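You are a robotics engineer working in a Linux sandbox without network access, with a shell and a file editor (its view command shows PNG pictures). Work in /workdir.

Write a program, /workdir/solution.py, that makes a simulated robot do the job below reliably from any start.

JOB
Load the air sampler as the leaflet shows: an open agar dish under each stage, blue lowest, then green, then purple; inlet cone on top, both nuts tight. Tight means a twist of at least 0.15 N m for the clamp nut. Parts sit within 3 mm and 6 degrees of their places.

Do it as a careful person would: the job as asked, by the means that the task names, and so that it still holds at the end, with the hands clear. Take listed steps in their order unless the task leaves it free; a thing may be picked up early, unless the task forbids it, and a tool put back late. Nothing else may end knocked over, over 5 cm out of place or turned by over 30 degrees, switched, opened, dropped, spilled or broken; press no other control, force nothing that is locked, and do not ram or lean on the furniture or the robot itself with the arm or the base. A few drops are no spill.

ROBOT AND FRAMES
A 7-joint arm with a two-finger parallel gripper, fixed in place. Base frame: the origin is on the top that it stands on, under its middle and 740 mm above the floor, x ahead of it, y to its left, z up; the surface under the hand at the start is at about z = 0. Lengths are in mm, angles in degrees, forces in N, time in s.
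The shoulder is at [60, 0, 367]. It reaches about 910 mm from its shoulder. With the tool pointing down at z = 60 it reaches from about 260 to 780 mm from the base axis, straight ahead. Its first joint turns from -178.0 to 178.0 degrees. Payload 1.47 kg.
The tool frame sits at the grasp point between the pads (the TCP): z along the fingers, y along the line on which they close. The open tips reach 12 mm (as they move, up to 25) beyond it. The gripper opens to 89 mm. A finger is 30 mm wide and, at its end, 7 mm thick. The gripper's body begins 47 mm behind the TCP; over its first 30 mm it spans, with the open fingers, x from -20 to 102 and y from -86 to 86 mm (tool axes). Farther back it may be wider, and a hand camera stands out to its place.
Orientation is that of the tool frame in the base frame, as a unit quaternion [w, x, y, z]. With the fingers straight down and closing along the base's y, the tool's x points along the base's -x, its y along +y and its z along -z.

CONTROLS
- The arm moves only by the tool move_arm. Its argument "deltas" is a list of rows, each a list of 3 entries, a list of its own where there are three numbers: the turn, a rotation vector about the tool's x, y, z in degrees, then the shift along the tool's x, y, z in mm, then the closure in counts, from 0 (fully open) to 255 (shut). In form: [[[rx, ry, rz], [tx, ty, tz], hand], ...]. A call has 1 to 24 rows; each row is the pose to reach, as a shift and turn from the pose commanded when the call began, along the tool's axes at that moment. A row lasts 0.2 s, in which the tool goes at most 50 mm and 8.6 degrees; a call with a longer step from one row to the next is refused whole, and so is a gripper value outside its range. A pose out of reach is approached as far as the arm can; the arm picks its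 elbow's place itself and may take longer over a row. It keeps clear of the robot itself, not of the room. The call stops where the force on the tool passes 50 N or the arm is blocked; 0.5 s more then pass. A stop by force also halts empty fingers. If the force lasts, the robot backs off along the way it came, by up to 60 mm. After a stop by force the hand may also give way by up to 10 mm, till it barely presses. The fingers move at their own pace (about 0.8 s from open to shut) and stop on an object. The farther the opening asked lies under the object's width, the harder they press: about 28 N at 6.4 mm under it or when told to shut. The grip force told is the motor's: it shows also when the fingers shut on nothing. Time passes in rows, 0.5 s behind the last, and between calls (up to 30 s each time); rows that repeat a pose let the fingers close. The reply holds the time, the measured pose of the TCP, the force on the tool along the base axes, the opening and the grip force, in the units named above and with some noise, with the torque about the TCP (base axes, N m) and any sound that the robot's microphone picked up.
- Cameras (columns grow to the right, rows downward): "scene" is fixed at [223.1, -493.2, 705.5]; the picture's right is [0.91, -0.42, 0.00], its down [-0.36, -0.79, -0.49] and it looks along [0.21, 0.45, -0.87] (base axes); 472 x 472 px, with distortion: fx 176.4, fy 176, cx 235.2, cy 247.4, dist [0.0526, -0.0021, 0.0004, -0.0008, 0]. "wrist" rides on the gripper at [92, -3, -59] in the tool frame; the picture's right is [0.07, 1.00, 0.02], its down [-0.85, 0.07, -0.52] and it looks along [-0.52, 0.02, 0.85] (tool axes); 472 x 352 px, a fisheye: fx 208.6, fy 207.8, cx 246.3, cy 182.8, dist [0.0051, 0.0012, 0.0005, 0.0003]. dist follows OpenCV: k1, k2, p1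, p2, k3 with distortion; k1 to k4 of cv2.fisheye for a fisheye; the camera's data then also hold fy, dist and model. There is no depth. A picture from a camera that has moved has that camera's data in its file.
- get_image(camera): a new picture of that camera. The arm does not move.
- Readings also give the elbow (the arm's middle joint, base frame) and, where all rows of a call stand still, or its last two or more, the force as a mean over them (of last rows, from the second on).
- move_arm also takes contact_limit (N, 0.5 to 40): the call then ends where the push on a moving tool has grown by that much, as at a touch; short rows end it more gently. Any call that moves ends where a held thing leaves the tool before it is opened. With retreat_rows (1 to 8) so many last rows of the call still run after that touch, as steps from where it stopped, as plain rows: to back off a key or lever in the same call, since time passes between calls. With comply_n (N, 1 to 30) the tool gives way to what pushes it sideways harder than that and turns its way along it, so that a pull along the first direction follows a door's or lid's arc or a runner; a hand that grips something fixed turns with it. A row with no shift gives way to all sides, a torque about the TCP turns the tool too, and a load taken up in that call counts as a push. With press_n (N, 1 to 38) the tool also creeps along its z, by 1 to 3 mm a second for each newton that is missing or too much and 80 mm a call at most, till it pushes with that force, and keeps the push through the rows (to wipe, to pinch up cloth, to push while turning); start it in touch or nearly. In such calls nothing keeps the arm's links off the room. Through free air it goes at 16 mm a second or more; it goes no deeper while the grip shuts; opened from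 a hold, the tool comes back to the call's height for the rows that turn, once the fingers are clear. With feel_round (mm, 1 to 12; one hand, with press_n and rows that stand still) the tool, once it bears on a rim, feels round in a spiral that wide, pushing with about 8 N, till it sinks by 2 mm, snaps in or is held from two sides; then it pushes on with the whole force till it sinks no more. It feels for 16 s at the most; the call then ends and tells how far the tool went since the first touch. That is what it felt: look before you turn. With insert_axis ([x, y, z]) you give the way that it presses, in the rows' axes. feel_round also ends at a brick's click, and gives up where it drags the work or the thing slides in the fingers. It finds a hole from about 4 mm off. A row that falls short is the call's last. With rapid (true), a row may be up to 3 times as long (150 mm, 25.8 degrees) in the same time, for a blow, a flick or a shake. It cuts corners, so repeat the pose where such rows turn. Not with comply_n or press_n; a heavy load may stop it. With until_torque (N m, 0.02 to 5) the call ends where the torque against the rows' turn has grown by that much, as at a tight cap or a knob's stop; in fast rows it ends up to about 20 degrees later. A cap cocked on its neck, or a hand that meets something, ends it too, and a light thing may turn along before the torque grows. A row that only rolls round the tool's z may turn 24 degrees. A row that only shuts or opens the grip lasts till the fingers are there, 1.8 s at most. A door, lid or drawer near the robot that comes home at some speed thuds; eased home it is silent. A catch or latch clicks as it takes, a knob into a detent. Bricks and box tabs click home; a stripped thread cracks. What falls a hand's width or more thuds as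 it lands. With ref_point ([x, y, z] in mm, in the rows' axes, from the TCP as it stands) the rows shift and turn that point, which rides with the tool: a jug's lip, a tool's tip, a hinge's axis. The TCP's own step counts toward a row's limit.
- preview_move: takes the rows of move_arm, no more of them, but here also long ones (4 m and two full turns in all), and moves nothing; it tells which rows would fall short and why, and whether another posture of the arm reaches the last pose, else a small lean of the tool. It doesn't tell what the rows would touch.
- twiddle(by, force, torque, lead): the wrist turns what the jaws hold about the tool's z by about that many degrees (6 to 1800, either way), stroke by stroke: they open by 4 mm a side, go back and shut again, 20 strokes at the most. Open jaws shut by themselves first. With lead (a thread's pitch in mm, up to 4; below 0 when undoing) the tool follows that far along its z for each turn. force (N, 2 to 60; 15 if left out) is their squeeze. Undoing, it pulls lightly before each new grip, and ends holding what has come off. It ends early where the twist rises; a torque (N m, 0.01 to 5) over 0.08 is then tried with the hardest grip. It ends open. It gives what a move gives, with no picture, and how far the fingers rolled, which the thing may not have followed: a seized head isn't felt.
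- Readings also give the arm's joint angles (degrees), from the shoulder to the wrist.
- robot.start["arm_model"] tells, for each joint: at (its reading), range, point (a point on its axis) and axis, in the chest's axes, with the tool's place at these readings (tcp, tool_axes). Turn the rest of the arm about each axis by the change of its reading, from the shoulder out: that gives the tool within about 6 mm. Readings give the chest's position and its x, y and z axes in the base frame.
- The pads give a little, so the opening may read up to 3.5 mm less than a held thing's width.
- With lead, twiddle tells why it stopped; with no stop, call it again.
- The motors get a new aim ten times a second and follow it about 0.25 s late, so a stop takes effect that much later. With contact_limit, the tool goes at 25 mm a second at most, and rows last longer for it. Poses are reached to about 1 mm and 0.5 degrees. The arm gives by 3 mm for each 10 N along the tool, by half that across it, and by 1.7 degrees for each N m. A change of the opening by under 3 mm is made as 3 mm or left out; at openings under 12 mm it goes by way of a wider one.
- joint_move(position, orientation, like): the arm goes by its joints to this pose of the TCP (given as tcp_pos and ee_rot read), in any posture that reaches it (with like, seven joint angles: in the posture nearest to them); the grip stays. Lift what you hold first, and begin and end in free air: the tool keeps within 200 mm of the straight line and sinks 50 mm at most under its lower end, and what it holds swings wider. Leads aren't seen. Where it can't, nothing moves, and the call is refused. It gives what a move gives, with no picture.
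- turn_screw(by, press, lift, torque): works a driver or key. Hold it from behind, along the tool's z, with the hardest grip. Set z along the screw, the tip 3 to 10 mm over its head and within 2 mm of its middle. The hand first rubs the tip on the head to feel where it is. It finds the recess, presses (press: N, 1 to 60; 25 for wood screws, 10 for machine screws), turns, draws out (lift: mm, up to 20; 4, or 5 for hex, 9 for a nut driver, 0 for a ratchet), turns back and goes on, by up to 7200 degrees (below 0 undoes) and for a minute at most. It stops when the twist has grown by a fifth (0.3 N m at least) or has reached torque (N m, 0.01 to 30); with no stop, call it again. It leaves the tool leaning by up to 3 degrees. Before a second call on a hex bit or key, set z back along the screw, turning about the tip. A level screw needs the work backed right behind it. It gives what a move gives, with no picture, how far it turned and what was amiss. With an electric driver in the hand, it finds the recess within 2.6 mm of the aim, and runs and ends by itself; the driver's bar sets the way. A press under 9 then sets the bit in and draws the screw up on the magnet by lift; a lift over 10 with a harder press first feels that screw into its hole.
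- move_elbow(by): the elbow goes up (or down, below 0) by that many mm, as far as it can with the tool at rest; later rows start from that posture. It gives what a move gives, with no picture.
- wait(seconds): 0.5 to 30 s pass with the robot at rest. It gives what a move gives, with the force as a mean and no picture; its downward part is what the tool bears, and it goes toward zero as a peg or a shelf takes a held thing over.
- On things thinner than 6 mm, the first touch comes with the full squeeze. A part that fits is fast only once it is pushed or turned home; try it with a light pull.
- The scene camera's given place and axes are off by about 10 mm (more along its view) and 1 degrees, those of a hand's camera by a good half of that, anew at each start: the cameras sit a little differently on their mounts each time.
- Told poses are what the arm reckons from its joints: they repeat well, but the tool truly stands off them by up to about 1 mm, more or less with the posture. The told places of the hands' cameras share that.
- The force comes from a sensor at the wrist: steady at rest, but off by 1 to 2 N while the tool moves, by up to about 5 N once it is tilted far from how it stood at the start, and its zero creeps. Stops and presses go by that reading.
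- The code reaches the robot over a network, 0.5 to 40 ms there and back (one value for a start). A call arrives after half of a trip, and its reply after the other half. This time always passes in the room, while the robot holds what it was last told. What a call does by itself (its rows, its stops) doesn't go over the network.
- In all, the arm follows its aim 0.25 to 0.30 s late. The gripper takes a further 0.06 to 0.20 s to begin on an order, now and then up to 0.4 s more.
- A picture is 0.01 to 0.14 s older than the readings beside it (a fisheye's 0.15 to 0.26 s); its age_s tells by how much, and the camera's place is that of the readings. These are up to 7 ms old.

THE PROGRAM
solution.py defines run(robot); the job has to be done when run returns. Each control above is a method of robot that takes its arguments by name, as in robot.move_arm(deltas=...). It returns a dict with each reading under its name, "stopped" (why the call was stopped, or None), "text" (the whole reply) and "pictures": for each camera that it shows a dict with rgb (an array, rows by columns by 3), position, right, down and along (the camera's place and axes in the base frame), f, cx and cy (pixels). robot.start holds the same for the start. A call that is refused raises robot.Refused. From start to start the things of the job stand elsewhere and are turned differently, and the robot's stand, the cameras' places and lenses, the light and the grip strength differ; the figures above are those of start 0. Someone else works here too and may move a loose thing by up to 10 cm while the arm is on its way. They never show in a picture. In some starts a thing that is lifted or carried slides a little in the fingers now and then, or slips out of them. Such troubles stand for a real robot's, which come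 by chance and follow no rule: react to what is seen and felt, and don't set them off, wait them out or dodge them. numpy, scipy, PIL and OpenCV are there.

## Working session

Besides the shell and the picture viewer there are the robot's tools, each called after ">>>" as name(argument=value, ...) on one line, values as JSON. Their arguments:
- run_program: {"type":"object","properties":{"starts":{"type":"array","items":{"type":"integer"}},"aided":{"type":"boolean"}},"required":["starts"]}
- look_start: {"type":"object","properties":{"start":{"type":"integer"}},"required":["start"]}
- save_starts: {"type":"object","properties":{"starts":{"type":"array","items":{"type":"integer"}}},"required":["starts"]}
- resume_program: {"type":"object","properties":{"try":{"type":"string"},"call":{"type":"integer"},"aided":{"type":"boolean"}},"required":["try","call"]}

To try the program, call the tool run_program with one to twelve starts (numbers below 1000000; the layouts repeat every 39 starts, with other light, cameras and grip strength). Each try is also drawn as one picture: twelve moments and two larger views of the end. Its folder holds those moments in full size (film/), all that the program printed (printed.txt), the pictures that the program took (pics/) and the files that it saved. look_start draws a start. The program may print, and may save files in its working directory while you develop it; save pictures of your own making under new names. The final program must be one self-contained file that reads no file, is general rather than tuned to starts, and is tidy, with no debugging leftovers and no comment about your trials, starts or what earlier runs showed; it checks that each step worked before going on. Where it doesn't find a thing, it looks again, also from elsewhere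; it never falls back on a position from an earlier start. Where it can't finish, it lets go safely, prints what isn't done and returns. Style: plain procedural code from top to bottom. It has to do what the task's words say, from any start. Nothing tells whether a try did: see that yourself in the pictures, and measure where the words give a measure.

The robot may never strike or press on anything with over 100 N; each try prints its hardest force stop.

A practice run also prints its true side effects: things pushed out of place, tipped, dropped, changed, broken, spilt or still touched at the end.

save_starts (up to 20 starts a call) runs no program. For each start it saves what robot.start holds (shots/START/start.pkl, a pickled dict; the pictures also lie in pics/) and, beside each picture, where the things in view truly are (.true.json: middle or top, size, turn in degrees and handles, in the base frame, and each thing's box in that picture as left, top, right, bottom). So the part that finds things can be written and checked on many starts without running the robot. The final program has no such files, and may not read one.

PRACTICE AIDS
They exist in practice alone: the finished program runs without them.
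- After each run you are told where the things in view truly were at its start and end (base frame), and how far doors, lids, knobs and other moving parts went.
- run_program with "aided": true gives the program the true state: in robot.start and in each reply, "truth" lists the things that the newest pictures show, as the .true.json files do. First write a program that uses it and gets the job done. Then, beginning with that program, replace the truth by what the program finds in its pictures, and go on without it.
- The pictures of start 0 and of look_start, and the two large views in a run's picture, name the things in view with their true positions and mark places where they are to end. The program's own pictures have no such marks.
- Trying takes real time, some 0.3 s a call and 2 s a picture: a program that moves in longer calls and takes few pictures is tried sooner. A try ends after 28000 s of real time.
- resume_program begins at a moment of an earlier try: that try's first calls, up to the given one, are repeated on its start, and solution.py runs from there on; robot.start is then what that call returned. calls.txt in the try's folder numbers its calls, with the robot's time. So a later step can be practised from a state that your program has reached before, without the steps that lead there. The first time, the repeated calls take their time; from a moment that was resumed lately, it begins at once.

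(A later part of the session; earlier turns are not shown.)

```bash
cd /workdir; R=$(ls -d runs/* | tail -1); grep -E "PREV|RES|REFUSED|STOP" $R/printed.txt | sed -e 's/np.float64//; s/array//; s/  */ /g' | cut -c1-330; grep jmove $R/printed.txt | sed -e 's/F=.*like//; s/  */ /g' | head -14
```

```text
PREV would fall short: row 1 (row 1: the arm would meet the robot's body; short by 93.0 mm and 0.0 degrees; no clear posture reaches the last pose from here)
RES 180 0 30 0 [184.6, -60.1, 46.1] [184.1 -59.8 46.3] gap ((21.3), ([-45., 0., -97., 22.])) Wr 130.0 294.0 [ 40.5 66.1 -65.1 178.1 -65.8 -64.9 42.5] chest axes: [[1.0, 0.0, 0.0], [0.0, 1.0, 0.0], [0.0, 0.0, 1.0]]
PREV would fall short: row 1 (row 1: the arm would meet the robot's body; short by 80.0 mm and 0.0 degrees; no clear posture reaches the last pose from here)
RES 180 0 30 330 [185.0, -59.6, 45.2] [184.9 -59.3 45.2] gap ((20.2), ([-45., 0., -97., 22.])) Wr 207.0 292.0 [-3.750e+01 1.580e+01 4.000e-01 1.644e+02 -1.587e+02 1.000e-01
PREV would fall short: row 1 (row 1: the arm would meet the robot's body; short by 90.0 mm and 0.0 degrees; no clear posture reaches the last pose from here)
RES 180 0 150 0 [194.4, -60.1, 45.1] [195.2 -59.9 45.2] gap ((21.5), ([-45., 0., -97., 22.])) Wr 119.0 292.0 [ 29.7 41.3 -63.9 179.7 -63.9 -41.3 29.9] chest axes: [[1.0, 0.0, 0.0], [0.0, 1.0, 0.0], [0.0, 0.0, 1.0]]
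PREV would fall short: row 1 (row 1: the arm would meet the robot's body; short by 80.0 mm and 0.0 degrees; no clear posture reaches the last pose from here)
RES 180 0 150 330 [184.9, -59.8, 44.8] [184.9 -59.9 44.9] gap ((19.7), ([-45., 0., -97., 22.])) Wr 206.0 292.0 [ -38.1 15.8 0.7 164.5 -158.5 0.4 121. ] chest axes: [[1.0, 0.0, 0.0], [0.0, 1.0, 0.0], [0.0, 0.0, 1.0]]
PREV would fall short: row 1 (row 1: the arm would meet the robot's body; short by 92.0 mm and 0.0 degrees; no clear posture reaches the last pose from here)
RES 150 0 30 0 [194.5, -59.8, 45.2] [194.4 -59.6 45. ] gap ((12.9), ([ 0., 73., -70., 12.])) Wr 121.0 292.0 [ 29.8 41.6 -64.2 179.3 -65.2 -41.2 61. ] chest axes: [[1.0, 0.0, 0.0], [0.0, 1.0, 0.0], [0.0, 0.0, 1.0]]
PREV would fall short: row 1 (row 1: the arm would meet the robot's body; short by 80.0 mm and 0.0 degrees; no clear posture reaches the last pose from here)
RES 150 0 30 330 [184.9, -60.0, 45.0] [184.6 -60. 45. ] gap ((3.5), ([ 0., 60., -49., 13.])) Wr 202.0 292.0 [ -9.4 15.6 -1.5 165.2 152.9 0.7 -133.6] chest axes: [[1.0, 0.0, 0.0], [0.0, 1.0, 0.0], [0.0, 0.0, 1.0]]
PREV would fall short: row 1 (row 1: the arm would meet the robot's body; short by 108.0 mm and 0.0 degrees; no clear posture reaches the last pose from here)
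RES 120 0 30 330 [212.6, -59.6, 45.0] [212.7 -59.9 44.8] gap ((6.3), ([ 0., 73., -70., 12.])) Wr 237.0 292.0 [ -24. 18. -2.5 158.8 -168. -3.1 -158.3] chest axes: [[1.0, 0.0, 0.0], [0.0, 1.0, 0.0], [0.0, 0.0, 1.0]]
PREV would fall short: row 1 (row 1: the arm would meet the robot's body; short by 115.0 mm and 0.0 degrees; no clear posture reaches the last pose from here)
RES 90 0 30 330 [219.5, -59.4, 45.0] [219.5 -59. 45.2] gap ((4.7), ([ 0., 73., -70., 12.])) Wr 239.0 292.0 [ -24.8 18.1 -4.3 158.5 -158.9 -3.6 -140.2] chest axes: [[1.0, 0.0, 0.0], [0.0, 1.0, 0.0], [0.0, 0.0, 1.0]]
PREV would fall short: row 1 (row 1: the arm would meet the robot's body; short by 104.0 mm and 0.0 degrees; no clear posture reaches the last pose from here)
RES 90 0 150 330 [208.5, -60.1, 44.7] [208.5 -60. 44.7] gap ((-0.0), ([ 0., 59., -56., 12.])) Wr 229.0 291.0 [ -29.2 17.5 -2.6 160.3 -158.7 -2.4 -142.9] chest axes: [[1.0, 0.0, 0.0], [0.0, 1.0, 0.0], [0.0, 0.0, 1.0]]
PREV would fall short: row 1 (row 1: the arm would meet the robot's body; short by 56.0 mm and 0.0 degrees; no clear posture reaches the last pose from here)
RES 180 15 150 0 [161.1, -59.5, 45.1] [160.9 -59.5 45.2] gap ((10.6), ([ -5., 25., -21., 13.])) Wr 129.0 302.0 [-35.3 7.3 -6. 179. -61.1 10.5 20.4] chest axes: [[1.0, 0.0, 0.0], [0.0, 1.0, 0.0], [0.0, 0.0, 1.0]]
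PREV would fall short: row 1 (row 1: the arm would meet the robot's body; short by 55.0 mm and 0.0 degrees; no clear posture reaches the last pose from here)
RES 180 15 150 330 [160.1, -60.1, 44.6] [159.6 -59.9 44.6] gap ((9.5), ([ -5., 25., -21., 13.])) Wr 235.0 274.0 [ 3.7 27.5 -33.4 157.9 -147. -14.3 118.8] chest axes: [[1.0, 0.0, 0.0], [0.0, 1.0, 0.0], [0.0, 0.0, 1.0]]
PREV would fall short: row 1 (row 1: the arm would meet the robot's body; short by 37.0 mm and 0.0 degrees; no clear posture reaches the last pose from here)
RES 180 30 150 330 [142.8, -60.1, 44.9] [142.9 -60.1 44.9] gap ((-2.1), ([ -5., 25., -21., 13.])) Wr 153.0 296.0 [ -8.8 11.3 -12.9 174.3 -20.8 24.3 -0.8] chest axes: [[1.0, 0.0, 0.0], [0.0, 1.0, 0.0], [0.0, 0.0, 1.0]]
PREV would fall short: row 1 (row 1: the arm would meet the robot's body; short by 33.0 mm and 0.0 degrees; no clear posture reaches the last pose from here)
RES 180 45 150 330 [138.6, -60.1, 44.2] [138.5 -59.9 44.3] gap ((-0.5), ([ -5., 25., -21., 13.])) Wr 207.0 272.0 [ -6.1 21.9 -8.7 162.9 -11.9 39.8 -3.2] chest axes: [[1.0, 0.0, 0.0], [0.0, 1.0, 0.0], [0.0, 0.0, 1.0]]
PREV would fall short: row 1 (row 1: the arm would meet the robot's body; short by 61.0 mm and 0.0 degrees; no clear posture reaches the last pose from here)
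RES 150 30 30 330 [165.8, -59.6, 44.6] [166.2 -59.8 44.5] gap ((-1.5), ([ -9., 45., -17., 8.])) Wr 180.0 296.0 [-13.9 13.1 -12.2 169.4 9.1 28.2 -5.9] chest axes: [[1.0, 0.0, 0.0], [0.0, 1.0, 0.0], [0.0, 0.0, 1.0]]
PREV would fall short: row 1 (row 1: the arm would meet the robot's body; short by 75.0 mm and 0.0 degrees; no clear posture reaches the last pose from here)
RES 130 40 30 330 [179.6, -59.4, 44.4] [179.5 -59.8 44.6] gap ((2.1), ([ -9., 45., -17., 8.])) Wr 231.0 283.0 [-24. 20.4 -10.4 159.4 20.3 41.5 -5.1] chest axes: [[1.0, 0.0, 0.0], [0.0, 1.0, 0.0], [0.0, 0.0, 1.0]]
PREV would fall short: row 1 (row 1: the arm would meet the robot's body; short by 92.0 mm and 0.0 degrees; no clear posture reaches the last pose from here)
RES 10 0 150 330 [197.9, -60.0, 44.3] [197.8 -59.8 44.1] gap ((5.3), ([ 92., 0., -88., 27.])) Wr 219.0 291.0 [ -32. 16.9 -1.4 162.1 -159.5 -1. -63.7] chest axes: [[1.0, 0.0, 0.0], [0.0, 1.0, 0.0], [0.0, 0.0, 1.0]]
PREV would fall short: row 1 (row 1: the arm would meet the robot's body; short by 58.0 mm and 0.0 degrees; no clear posture reaches the last pose from here)
RES 10 -30 150 330 [161.2, -59.5, 45.0] [161.5 -59.7 44.9] gap ((10.4), ([ 9., 25., -9., 8.])) Wr 163.0 297.0 [ 3. 12.1 -17.6 172.5 -21.1 24.8 176.2] chest axes: [[1.0, 0.0, 0.0], [0.0, 1.0, 0.0], [0.0, 0.0, 1.0]]
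PREV would fall short: row 1 (row 1: the arm would meet the robot's body; short by 34.0 mm and 0.0 degrees; no clear posture reaches the last pose from here)
RES 10 -50 150 330 [138.8, -60.4, 44.5] [139.5 -60.2 44.5] gap ((-2.8), ([ 5., 26., -21., 13.])) Wr 216.0 260.0 [ 19.3 27.6 -21.7 160.3 -2. 42.6 167.3] chest axes: [[1.0, 0.0, 0.0], [0.0, 1.0, 0.0], [0.0, 0.0, 1.0]]
PREV [153, -168, 26] would fall short: row 1 (row 1: the arm would meet the robot's body; short by 14.0 mm and 0.0 degrees; no clear posture reaches the last pose from here; it does with the tool turned by [15.0, 0.0, 0.0] degrees about the base axes)
PREV [200, 0, 26] every row is in reach
PREV [174, -5, 26] would fall short: row 1 (row 1: the arm would meet the robot's body; short by 40.0 mm and 0.0 degrees; no clear posture reaches the last pose from here; it does with the tool turned by [-21.0, 21.0, 0.0] degrees about the base axes)
PREV [823, 316, 20] would fall short: row 1 (row 1: the arm is stretched; short by 122.0 mm and 0.0 degrees; no clear posture reaches the last pose from here)
PREV [775, 143, 20] would fall short: row 1 (row 1: the arm is stretched; short by 13.0 mm and 0.0 degrees; no clear posture reaches the last pose from here; it does with the tool turned by [21.0, -21.0, 0.0] degrees about the base axes)
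PREV [764, 96, 20] every row is in reach
jmove t=4.9 p=[400.1, -50.1, 379.7] [ -8. -26. 0. 133. 0. 73. -8.] got [-7.7, -26.2, -0.5, 133.3, -0.5, 72.8, -7.8]
jmove t=5.9 p=[400.3, -59.8, 299.9] [-10. -23. 0. 144. 0. 59. -10.] got [-8.1, -22.5, -1.6, 143.7, -1.0, 58.8, -8.9]
jmove t=7.1 p=[330.1, -59.7, 209.2] [ 1. -29. -15. 164. -10. 44. -5.] got [0.2, -28.9, -13.9, 164.2, -10.0, 44.4, -4.7]
jmove t=8.4 p=[329.8, -59.7, 110.0] [ -1. -5. -13. 168. -4. 17. -10.] got [3.7, -4.7, -17.6, 168.0, -4.8, 16.6, -9.2]
jmove t=24.3 p=[400.0, -60.2, 300.0] [-10. -23. 0. 144. 0. 59. -10.] got [-9.4, -22.6, -0.6, 143.8, -0.4, 58.8, -9.9]
jmove t=28.6 p=[329.3, -59.5, 210.0] [ 58. 8. -75. 136. -169. -43. 155.] got [60.5, 8.1, -78.2, 135.9, -168.1, -42.9, 153.5]
jmove t=30.5 p=[329.9, -60.7, 110.0] [ 1. 17. -16. 138. -169. -26. 155.] got [4.0, 17.6, -20.8, 138.1, -165.8, -26.1, 151.4]
jmove t=42.5 p=[400.3, -59.7, 300.0] [-10. -23. 0. 144. 0. 59. -10.] got [-9.3, -22.5, -0.5, 143.7, -0.4, 58.8, -9.6]
jmove t=43.6 p=[330.1, -59.9, 210.1] [ 1. -29. -15. 164. -10. 44. -5.] got [-0.1, -28.7, -13.7, 164.1, -9.5, 44.5, -5.2]
jmove t=44.9 p=[329.5, -59.8, 110.1] [ -1. -5. -13. 168. -4. 17. -10.] got [3.5, -4.7, -17.3, 167.9, -4.0, 16.9, -9.9]
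jmove t=58.8 p=[399.9, -59.8, 300.6] [-10. -23. 0. 144. 0. 59. -10.] got [-9.1, -22.7, -0.8, 143.8, -0.3, 58.8, -9.7]
jmove t=63.5 p=[329.4, -60.2, 210.2] [ 58. 8. -75. 136. -169. -43. 155.] got [60.4, 8.5, -78.4, 135.8, -167.6, -43.1, 152.9]
jmove t=65.5 p=[330.0, -60.3, 110.2] [ 1. 17. -16. 138. -169. -26. 155.] got [4.2, 17.5, -21.0, 138.2, -165.7, -26.0, 151.0]
jmove t=77.0 p=[399.7, -59.9, 299.4] [-10. -23. 0. 144. 0. 59. -10.] got [-9.4, -22.5, -0.4, 143.7, -0.4, 58.9, -9.5]
```

```bash
cd /workdir && ls -la . dev runs && cat dev/base0.py dev/kin0.py dev/kin1.py
```

```text
.:
total 48
drwxr-xr-x  8 agent agent 4096 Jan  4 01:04 .
drwxr-xr-x 22 root  root  4096 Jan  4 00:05 ..
drwxr-xr-x  2 agent agent 4096 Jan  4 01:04 dev
drwxr-xr-x  2 agent agent 4096 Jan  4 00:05 pics
drwxr-xr-x  7 agent agent 4096 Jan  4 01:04 runs
drwxr-xr-x 41 agent agent 4096 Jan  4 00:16 shots
-rw-r--r--  1 agent agent 8729 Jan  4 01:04 solution.py
drwxr-xr-x  2 agent agent 4096 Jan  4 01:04 src
drwxr-xr-x  3 agent agent 4096 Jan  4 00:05 start0

dev:
total 34296
drwxr-xr-x 2 agent agent    4096 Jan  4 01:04 .
drwxr-xr-x 8 agent agent    4096 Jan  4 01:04 ..
-rw-r--r-- 1 agent agent    2156 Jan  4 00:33 base0.py
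-rw-r--r-- 1 agent agent    1527 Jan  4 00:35 cal1.py
-rw-r--r-- 1 agent agent    1221 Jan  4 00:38 cal2.py
-rw-r--r-- 1 agent agent 7021747 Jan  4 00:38 cal_cone.pkl
-rw-r--r-- 1 agent agent 4014374 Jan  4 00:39 cal_dish.pkl
-rw-r--r-- 1 agent agent 4012896 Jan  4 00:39 cal_nut.pkl
-rw-r--r-- 1 agent agent 8027172 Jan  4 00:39 cal_pump.pkl
-rw-r--r-- 1 agent agent 5517895 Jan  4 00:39 cal_stage.pkl
-rw-r--r-- 1 agent agent    1693 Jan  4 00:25 kin0.py
-rw-r--r-- 1 agent agent    3120 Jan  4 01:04 kin1.py
-rw-r--r-- 1 agent agent    1715 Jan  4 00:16 layouts.py
-rw-r--r-- 1 agent agent  141224 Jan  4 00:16 layouts0.png
-rw-r--r-- 1 agent agent  135948 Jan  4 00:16 layouts1.png
-rw-r--r-- 1 agent agent     734 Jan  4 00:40 m1.py
-rw-r--r-- 1 agent agent     826 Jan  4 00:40 m2.py
-rw-r--r-- 1 agent agent    2217 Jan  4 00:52 m3.py
-rw-r--r-- 1 agent agent    1102 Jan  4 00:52 m4.py
-rw-r--r-- 1 agent agent    1562 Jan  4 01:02 m5.py
-rw-r--r-- 1 agent agent  564484 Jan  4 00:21 m_scene.jpg
-rw-r--r-- 1 agent agent  757096 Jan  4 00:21 m_wrist.jpg
-rw-r--r-- 1 agent agent    2807 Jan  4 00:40 metro.py
-rw-r--r-- 1 agent agent     387 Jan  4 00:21 mont.py
-rw-r--r-- 1 agent agent    4366 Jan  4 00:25 t.py
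-rw-r--r-- 1 agent agent 1969094 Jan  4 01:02 v.png
-rw-r--r-- 1 agent agent 2856731 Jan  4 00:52 v1.png
-rw-r--r-- 1 agent agent     871 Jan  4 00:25 view.py
-rw-r--r-- 1 agent agent    3115 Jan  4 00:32 vis0.py

runs:
total 28
drwxr-xr-x 7 agent agent 4096 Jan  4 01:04 .
drwxr-xr-x 8 agent agent 4096 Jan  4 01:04 ..
drwxr-xr-x 4 agent agent 4096 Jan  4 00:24 003_start0
drwxr-xr-x 4 agent agent 4096 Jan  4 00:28 004_start0
drwxr-xr-x 4 agent agent 4096 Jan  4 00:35 005_start0
drwxr-xr-x 4 agent agent 4096 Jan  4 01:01 006_start0
drwxr-xr-x 4 agent agent 4096 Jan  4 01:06 007_start0
import numpy as np, cv2, pickle, time
from scipy.spatial.transform import Rotation as Rot
S={}
def quatR(q): return Rot.from_quat([q[1],q[2],q[3],q[0]]).as_matrix()
def Rquat(R):
    q=Rot.from_matrix(R).as_quat(); return [float(q[3]),float(q[0]),float(q[1]),float(q[2])]
def rz(a): return Rot.from_euler('z',a,degrees=True).as_matrix()
def ry(a): return Rot.from_euler('y',a,degrees=True).as_matrix()
def rx(a): return Rot.from_euler('x',a,degrees=True).as_matrix()
DOWN=np.diag([-1.,1,-1])
def down(yaw,pitch=0): return rz(yaw)@ry(-pitch)@DOWN
def init(robot):
    r=robot.start
    S.update(p=np.array(r['tcp_pos'],float),R=quatR(r['ee_rot']),hand=0,last=r,n=0)
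def sync(r):
    S['p']=np.array(r['tcp_pos'],float);S['R']=quatR(r['ee_rot'])
def brief(r):
    return f"t={r['time']} p={r['tcp_pos']} F={r['wrist_force']} M={r['moment']} op={r['opening']} g={r['grasp_force']} stop={r['stopped']}"
def move(robot,p=None,R=None,hand=None,step=45,turn=8,hold=0,**kw):
    p=S['p'] if p is None else np.array(p,float); R=S['R'] if R is None else R
    if hand is not None: S['hand']=hand
    while True:
        d=S['R'].T@(p-S['p']); w=Rot.from_matrix(S['R'].T@R).as_rotvec(degrees=True)
        n=int(max(1,np.ceil(np.linalg.norm(d)/step),np.ceil(np.linalg.norm(w)/turn)))
        m=min(n,24-hold)
        rows=[[list(map(float,w*k/n)),list(map(float,d*k/n)),S['hand']] for k in range(1,m+1)]
        if m==n: rows+= [rows[-1]]*hold
        r=robot.move_arm(deltas=rows,**kw); S['last']=r
        S['p']=S['p']+S['R']@(d*m/n); S['R']=S['R']@Rot.from_rotvec(w*m/n,degrees=True).as_matrix()
        if r['stopped']:
            print('STOP',r['text']); sync(r); return r
        if m==n:
            e=np.array(r['tcp_pos'])-S['p']; ew=Rot.from_matrix(S['R'].T@quatR(r['ee_rot'])).as_rotvec(degrees=True)
            print('moved',brief(r),'err',e.round(1),ew.round(2),r['joint angles'],list(r['pictures']))
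            return r
def snap(robot,name,cam='wrist'):
    w=robot.wait(seconds=0.5); r=robot.get_image(camera=cam); r.update({k:x for k,x in w.items() if k not in r})
    pickle.dump(r,open(f"s{S['n']:03d}_{name}.pkl",'wb')); S['n']+=1
    return r
ARM={}
def rotm(axis,deg):
    return Rot.from_rotvec(np.multiply.outer(np.radians(deg),axis)).as_matrix()
def init_arm(start):
    m=start['arm_model']; C=np.array(start['chest position']); 
    P=np.array(m['point']+[m['tcp']])+C; A=np.array(m['axis']); A/=np.linalg.norm(A,axis=1)[:,None]; R=np.array(m['tool_axes']).T
    for i in range(6,-1,-1):
        M=rotm(A[i],-m['at'][i]); P[i+1:]=(P[i+1:]-P[i])@M.T+P[i]; A[i+1:]=A[i+1:]@M.T; R=M@R
    ARM.update(P=P,A=A,R=R,lim=np.array(m['range']))
def fk(q):
    P,A=ARM['P'],ARM['A']; M=np.eye(3); pts=[P[0]]; ax=[]
    for i in range(7):
        ax.append(M@A[i]); M=M@rotm(A[i],q[i]); pts.append(pts[-1]+M@(P[i+1]-P[i]))
    return np.array(pts),np.array(ax),M@ARM['R']
def ik(p,R,q0,it=60):
    q=np.array(q0,float)
    for _ in range(it):
        pts,ax,Rc=fk(q)
        e=np.r_[p-pts[-1],Rot.from_matrix(R@Rc.T).as_rotvec()*200]
        if np.linalg.norm(e)<.05: break
        J=np.vstack([np.cross(ax,pts[-1]-pts[:7]).T,ax.T*200]); J[:,2]=0
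        dq=np.degrees(J.T@np.linalg.solve(J@J.T+100*np.eye(6),e)); dq*=min(1,20/np.abs(dq).max())
        q+=dq; q[6]=(q[6]+180)%360-180
        q[:6]=np.clip(q,*ARM['lim'].T)[:6]
    return q,np.linalg.norm(e)
def seed(p,flip=False):
    return [np.degrees(np.arctan2(p[1],p[0]-60)),0,0,130,0,50,0]
def jmove(robot,p,R,q=None):
    p=np.array(p,float)
    if q is None: q,e=ik(p,R,seed(p))
    try: r=robot.joint_move(position=list(map(float,p)),orientation=Rquat(R),like=list(map(float,q)))
    except robot.Refused as x:
        print('REFUSED',x,p,np.round(q)); return None
    S['last']=r; S['p']=p; S['R']=R
    print('jmove',brief(r),'like',np.round(q),'got',r['joint angles']); return r
SHOULDER = np.array([60.0, 0.0, 367.0])
UPPER_ARM = np.array([52.5, 0.0, 293.0])
FOREARM = np.array([-77.5, 0.0, 342.5])
HAND = np.array([-76.0, 0.0, 246.8])
LIM=np.array([[-175.0, 175.0], [-116.0, 118.0], [-175.0, 175.0], [-3.0, 181.0], [-175.0, 175.0], [-95.0, 178.0], [-175.0, 175.0]])
def turn(axis, degrees):
    a = np.radians(np.asarray(degrees, float))
    i, j, k = {"x": (1, 2, 0), "y": (2, 0, 1), "z": (0, 1, 2)}[axis]
    m = np.zeros(a.shape + (3, 3))
    m[..., i, i] = m[..., j, j] = np.cos(a)
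    m[..., j, i], m[..., i, j], m[..., k, k] = np.sin(a), -np.sin(a), 1
    return m
def wrap(a): return (a+180)%360-180
def link_frames(q):
    frames = [np.eye(3)]
    for i, axis in enumerate("zyzyzyz"):
        frames.append(frames[-1] @ turn(axis, q[..., i] + 180 * (i == 6)))
    elbow = SHOULDER + frames[3] @ UPPER_ARM
    wrist = elbow + frames[4] @ FOREARM
    return frames, elbow, wrist, wrist + frames[6] @ HAND
def postures(p, R, step=5):
    q7 = np.arange(-170, 171, step, dtype=float)
    m6 = R @ turn("z", 180 - q7)
    d = np.einsum("nij,ni->nj", m6, p - m6 @ HAND - SHOULDER)
    a, b = np.linalg.norm(UPPER_ARM), np.linalg.norm(FOREARM)
    found = []
    with np.errstate(invalid="ignore"):
        q4 = np.degrees(np.arccos(((d * d).sum(1) - a * a - b * b) / (2 * a * b)) + np.arccos(UPPER_ARM @ FOREARM / (a * b)))
        e = turn("y", -q4) @ UPPER_ARM + FOREARM
        side = np.arcsin(-d[:, 1] / e[:, 0])
        for q5 in (side, np.pi - side):
            q6 = np.degrees(np.arctan2(e[:, 0] * np.cos(q5), e[:, 2]) - np.arctan2(d[:, 0], d[:, 2]))
            m = m6 @ turn("y", -q6) @ turn("z", -np.degrees(q5)) @ turn("y", -q4)
            for s in (1, -1):
                q123 = np.degrees([np.arctan2(s * m[:, 1, 2], s * m[:, 0, 2]), s * np.arccos(m[:, 2, 2]), np.arctan2(s * m[:, 2, 1], -s * m[:, 2, 0])])
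                found.append(wrap(np.column_stack([*q123, q4, np.degrees(q5), q6, q7])))
    q = np.vstack(found)
    return q[((q > LIM[:, 0] + 4) & (q < LIM[:, 1] - 4)).all(1)]
def tip(w): return np.interp(w,[0,25.8,36.7,49,58.8,68,88.7],[24.2,24.9,24.4,23,21.2,19.2,12])
def hand_balls(w):
    t, y = tip(w), w / 2
    ky, kz = np.interp(w, [0, 26, 59, 89], [42, 54, 68, 76]), np.interp(w, [0, 26, 59, 89], [-50, -53, -62, -74])
    half = [(x, y + 3.5, t - z, 4.5) for x in (-11.5, 0, 11.5) for z in (4, 11)]
    half += [(x, y + 6.5, t - z, 8) for x in (-9, 0, 9) for z in (21, 33)]
    half += [(x, y + 7, t - 45, 13) for x in (-5, 5)] + [(0, (y + 9 + ky) / 2, (t - 45 + kz) / 2, 13), (0, ky, kz, 12)]
    half += [(0, 34, -66, 24), (0, 11, -66, 24), (0, 24, -100, 33), (0, 12, -140, 41)]
    mid = [(0, 0, z, 42) for z in (-180, -215, -250)] + [(-45, 0, -97, 22), (-45, 0, -118, 22), (92, 0, -88, 27), (60, 0, -112, 11)]
    return np.vstack([half, np.array(half) * [1, -1, 1, 1], mid])
def box_d(P,c,h,R=np.eye(3)):
    d=np.abs((P-c)@R)-h; return np.linalg.norm(np.maximum(d,0),axis=-1)+np.minimum(d.max(-1),0)
def plate_gap(p,R,w):
    B=hand_balls(w); g=box_d(B[:,:3]@R.T+p,[0,42.5,83.5],[138,172.5,16.5])-B[:,3]; return g.min().round(1),B[g.argmin()].round()
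```

```bash
cd /workdir && cat dev/vis0.py dev/cal2.py dev/metro.py dev/view.py dev/layouts.py
```

```text
import numpy as np, cv2, pickle, glob, sys
from scipy.spatial.transform import Rotation as Rot
from scipy.optimize import least_squares
np.set_printoptions(suppress=True,precision=3,linewidth=170)
def quatR(q): return Rot.from_quat([q[1],q[2],q[3],q[0]]).as_matrix()
CAL={'fix':np.zeros(6)}
def load(f):
    r=pickle.load(open(f,'rb')); p=r['pictures']['wrist']
    A=Rot.from_matrix(np.column_stack([p['right'],p['down'],p['along']])).as_matrix()
    return dict(rgb=p['rgb'],pos=np.array(p['position'],float),axes=A,f=np.array([p['f'],p['fy']]),c=np.array([p['cx'],p['cy']]),dist=np.array(p['dist']),tcp=np.array(r.get('tcp_pos',[0,0,0])),r=r,name=f.split('/')[-1][:-4],own=np.zeros(6))
def campose(v,fix=None):
    fix=(CAL['fix'] if fix is None else fix)+v['own']
    return v['pos']+v['axes']@fix[:3], v['axes']@Rot.from_rotvec(fix[3:6],degrees=True).as_matrix()
def project(v,P,fix=None):
    p,R=campose(v,fix); Q=(P-p)@R; r=np.hypot(Q[...,0],Q[...,1])+1e-9; t=np.arctan2(r,Q[...,2]); t2=t*t; k=v['dist']
    return Q[...,:2]*(t*(1+t2*(k[0]+t2*(k[1]+t2*(k[2]+t2*k[3]))))/r)[...,None]*v['f']+v['c']
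def rays(v,uv,fix=None):
    p,R=campose(v,fix); m=(np.asarray(uv,float)-v['c'])/v['f']; d=np.linalg.norm(m,axis=-1)+1e-9; t=d.copy(); k=v['dist']
    for _ in range(8):
        t2=t*t; t=d/(1+t2*(k[0]+t2*(k[1]+t2*(k[2]+t2*k[3]))))
    return p,np.concatenate([m*(np.sin(t)/d)[...,None],np.cos(t)[...,None]],-1)@R.T
def onplane(v,uv,z,fix=None):
    p,d=rays(v,uv,fix); return p+d*((z-p[2])/d[...,2])[...,None]
def ortho(v,c,half,res,z,img=None):
    g=np.arange(-half,half+1e-6,res); X,Y=np.meshgrid(g+c[0],g+c[1]); P=np.stack([X,Y,X*0+z],-1)
    uv=project(v,P).astype(np.float32)
    p,R=campose(v); D=P-p; D/=np.linalg.norm(D,axis=-1,keepdims=True)
    ok=(D@R[:,2]>np.cos(1.0))&(uv[...,1]>2)&(uv[...,1]<v['c'][1]+40)&(uv[...,0]>2)&(uv[...,0]<469)&(D[...,2]<-.55)
    return cv2.remap(v['rgb'] if img is None else img,uv[...,0],uv[...,1],cv2.INTER_CUBIC),ok,P
def speck(v):
    g=np.log(v['rgb'].astype(np.float32).mean(2)+8); return g
def matches(a,b,z,search):
    ca,cb=onplane(a,a['c']-[0,50],z),onplane(b,b['c']-[0,50],z); c=(ca+cb)/2
    res=max(a['pos'][2]-z,b['pos'][2]-z)/230
    out=[];I=[]
    for v in (a,b):
        im,ok,P=ortho(v,c,220*res,res,z,speck(v)); im=cv2.GaussianBlur(im,(0,0),.9)-cv2.GaussianBlur(im,(0,0),4); I.append((im,ok))
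    s=int(search/res)+2; h=18
    for i in range(h+s,440-h-s,30):
        for j in range(h+s,440-h-s,30):
            if not(I[0][1][i-h:i+h+1,j-h:j+h+1].all() and I[1][1][i-h:i+h+1,j-h:j+h+1].all()): continue
            T=I[0][0][i-h:i+h+1,j-h:j+h+1]
            if np.abs(T).max()>.16: continue
            m=cv2.matchTemplate(I[1][0][i-h-s:i+h+s+1,j-h-s:j+h+s+1],T,cv2.TM_CCOEFF_NORMED)
            _,mx,_,(x,y)=cv2.minMaxLoc(m)
            if mx<.45 or x in(0,2*s) or y in(0,2*s): continue
            dx=(m[y,x-1]-m[y,x+1])/(2*(m[y,x-1]+m[y,x+1]-2*mx)); dy=(m[y-1,x]-m[y+1,x])/(2*(m[y-1,x]+m[y+1,x]-2*mx))
            out.append(np.r_[project(a,P[i,j]),project(b,P[i,j]+np.array([x+dx-s,y+dy-s,0])*res),mx])
    return np.array(out).reshape(-1,5)
from vis0 import *
from scipy.sparse import lil_matrix
for pat in ('cone','back','stage','pump','nut','dish'):
    V=[load(f) for f in sorted(glob.glob(f'../runs/005_start0/s*_{pat}.pkl'))]
    x0=np.array([-2,.27,-1,.19,-.21,-.17,0]); CAL['fix']=x0[:6]; z=0
    M=[(a,b,matches(a,b,z,3)) for i,a in enumerate(V) for b in V[i+1:]]
    M=[m for m in M if len(m[2])>3]
    def res(x): return np.concatenate([(onplane(a,m[:,:2],x[6],x[:6])-onplane(b,m[:,2:4],x[6],x[:6]))[:,:2].ravel() for a,b,m in M])
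    print(pat,'rigid0',np.median(np.abs(res(x0))))
    if pat=='back':
        for a,b,m in M[:11]: print(b['tcp'],np.median(onplane(a,m[:,:2],0)-onplane(b,m[:,2:4],0),0))
        continue
    s=least_squares(lambda x:np.r_[res(x),(x-x0)*.3],x0,loss='cauchy',f_scale=.3)
    print(pat,len(M),len(s.fun)//2,s.x,np.median(np.abs(s.fun)))
    def res3(x):
        for i,v in enumerate(V): v['own']=x[6*i:6+6*i]
        r=res(x0); r=r/np.sqrt(1+(r/.3)**2)
        return np.r_[r,(x.reshape(-1,6)/[.3,.3,.3,.06,.06,.06]).ravel()*.15]
    s3=least_squares(res3,np.zeros(6*len(V)),max_nfev=8); print('  own',np.median(np.abs(s3.fun)),s3.x.reshape(-1,6).std(0))
    res3(s3.x)
    pickle.dump((V,x0),open(f'cal_{pat}.pkl','wb'))
from vis0 import *
from view import mont
from scipy.ndimage import map_coordinates
def circ(c,r,z,a0=0,a1=360,n=60):
    a=np.radians(np.linspace(a0,a1,n,endpoint=False)); 
    return np.c_[c[0]+r*np.cos(a),c[1]+r*np.sin(a),a*0+z],np.c_[-np.sin(a),np.cos(a),a*0]
def seg(p,q,n=20):
    p=np.array(p,float);q=np.array(q,float);t=np.linspace(.1,.9,n)[:,None]; return p+(q-p)*t,(q-p)/np.linalg.norm(q-p)+0*t
def sil(c,r,z0,z1,cam,n=12,r1=None):
    d=cam[:2]-c[:2]; a=np.arctan2(d[1],d[0]); b=np.arccos(min(1,r/np.linalg.norm(d))); r1=r if r1 is None else r1
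    return [seg([c[0]+r*np.cos(a+s*b),c[1]+r*np.sin(a+s*b),z0],[c[0]+r1*np.cos(a+s*b),c[1]+r1*np.sin(a+s*b),z1],n) for s in(1,-1)]
def near(c,r,z,cam,far=False,span=None,n=30):
    d=cam[:2]-c[:2]; a=np.degrees(np.arctan2(d[1],d[0]))+180*far; b=np.degrees(np.arccos(min(1,r/np.linalg.norm(d))))*.8 if span is None else span
    return circ(c,r,z,a-b,a+b,n)
def pts(model,x,v):
    C=model(x,campose(v)[0]); return np.vstack([c[0] for c in C]),np.vstack([c[1] for c in C])
def fit(model,x0,V,free=None,searches=(4,3,2,2,1.5)):
    x=dict(x0); keys=free or list(x)
    for sr in searches:
        O=[]
        for v in V:
            P,T=pts(model,x,v); u=project(v,P); t=project(v,P+T*.1)-u; t/=np.linalg.norm(t,axis=1)[:,None]; n=t[:,::-1]*[1,-1]
            s=np.arange(-sr-.5,sr+.51,.25); U=u[:,None]+n[:,None]*s[:,None]
            im=cv2.GaussianBlur(v['rgb'].astype(np.float32),(0,0),.6)
            pr=np.stack([map_coordinates(im[...,k],[U[...,1],U[...,0]],order=3) for k in range(3)],-1)
            g=np.linalg.norm(pr[:,4:]-pr[:,:-4],axis=-1); k=g.argmax(1); w=np.clip(g.max(1)/12,0,1)**2*(k>0)*(k<g.shape[1]-1)
            O.append((u+n*s[2:-2][k][:,None],n,w))
        def res(y):
            xx=dict(x); xx.update(zip(keys,y))
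            return np.concatenate([((project(v,pts(model,xx,v)[0])-o)*n).sum(1)*w for v,(o,n,w) in zip(V,O)]+[(y-[x[k] for k in keys])*.05])
        r=least_squares(res,[x[k] for k in keys],loss='cauchy',f_scale=.4); x.update(zip(keys,r.x))
    print({k:round(float(a),2) for k,a in x.items()},np.median(np.abs(r.fun[r.fun!=0])))
    return x
def show(model,x,V,size=600,w=3,draw=True):
    ims=[]
    for v in V:
        u=project(v,pts(model,x,v)[0]); c=(u.max(0)+u.min(0))/2; h=(u.max(0)-u.min(0)).max()/2+8; s=size/2/h
        im=cv2.warpAffine(v['rgb'][...,::-1],np.array([[-s,0,size/2+s*c[0]],[0,-s,size/2+s*c[1]]]),(size,size),flags=cv2.INTER_CUBIC)
        im=np.clip(im*1.3,0,255).astype(np.uint8)
        if draw:
            for p in u: cv2.circle(im,tuple(int(round(a)) for a in size/2-s*(p-c)),1,(0,255,255),-1)
        cv2.putText(im,v['name'],(3,14),0,.45,(0,255,255)); ims.append(im)
    mont(ims,w,'v.png')
def get(p):
    V,x=pickle.load(open(f'cal_{p}.pkl','rb')); CAL['fix']=x[:6]; return V
import pickle,sys,glob,numpy as np,cv2
def mont(ims,w,out):
    h=max(i.shape[0] for i in ims); W=max(i.shape[1] for i in ims)
    ims=[cv2.copyMakeBorder(i,0,h-i.shape[0],0,W-i.shape[1],cv2.BORDER_CONSTANT) for i in ims]
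    while len(ims)%w: ims.append(ims[0]*0)
    cv2.imwrite(out,np.vstack([np.hstack(ims[i:i+w]) for i in range(0,len(ims),w)]))
if __name__=='__main__':
    sc=float(sys.argv[1]);w=int(sys.argv[2]);flip=int(sys.argv[3]);ims=[]
    for f in sys.argv[4:]:
        if f.endswith('pkl'): im=list(pickle.load(open(f,'rb'))['pictures'].values())[0]['rgb'][:,:,::-1]
        else: im=cv2.imread(f)
        if flip: im=im[::-1,::-1]
        im=cv2.resize(im,None,fx=sc,fy=sc,interpolation=cv2.INTER_CUBIC if sc>1 else cv2.INTER_AREA)
        cv2.putText(im,f.split('/')[-1][:-4],(3,14),0,.45,(0,255,255));ims.append(im)
    mont(ims,w,'/workdir/dev/v.png')
import json,pickle,numpy as np,cv2
tiles=[]
col={'blood agar dish':(0,0,255),'fine sieve stage':(255,100,0),'medium sieve stage':(0,180,0),'coarse sieve stage':(200,0,160),'inlet cone':(120,120,120),'clamp nut':(0,0,0),'sampler pump':(0,140,200),'leaflet':(80,160,160)}
for s in range(39):
    T={}
    for c in ('scene','wrist'):
        for t in json.load(open(f'shots/{s}/pics/000_{c}.true.json'))['things']:
            T[(t['name'],tuple(t['centre']))]=t
    d=pickle.load(open(f'shots/{s}/start.pkl','rb'))
    print(s,d['tcp_pos'],d['ee_rot'],d['joint angles'],d['pictures']['scene']['position'],len(T))
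    print('    ',' '.join(f"{t['name'].split()[0]}{[int(x) for x in t['centre']]}/{int(t['yaw'])}" for t in sorted(T.values(),key=lambda t:t['name'])))
    im=np.full((300,340,3),255,np.uint8)
    P=lambda x,y:(int(170-y/4.5),int(230-x/4.5))
    cv2.circle(im,P(0,0),20,(0,0,0),1);cv2.circle(im,P(0,0),int(260/4.5),(200,200,200),1);cv2.circle(im,P(0,0),int(780/4.5),(200,200,200),1)
    for t in T.values():
        a=np.radians(t['yaw']);u=np.array([np.cos(a),np.sin(a)]);v=np.array([-u[1],u[0]]);c=np.array(t['centre'][:2]);sx,sy=t['size'][:2]
        pts=np.array([P(*(c+i*u*sx/2+j*v*sy/2)) for i,j in((1,1),(1,-1),(-1,-1),(-1,1))])
        cv2.polylines(im,[pts],True,col.get(t['name'],(0,255,255)),1)
    cv2.drawMarker(im,P(*d['tcp_pos'][:2]),(0,0,0),0,8)
    cv2.drawMarker(im,P(*d['pictures']['scene']['position'][:2]),(255,0,0),1,8)
    cv2.putText(im,str(s),(5,20),0,.6,(0,0,0));cv2.rectangle(im,(0,0),(339,299),(0,0,0))
    tiles.append(im)
tiles.append(tiles[0]*0)
for k in range(2):
    cv2.imwrite(f'dev/layouts{k}.png',np.vstack([np.hstack(tiles[k*20+i*5:k*20+i*5+5]) for i in range(4)]))
```

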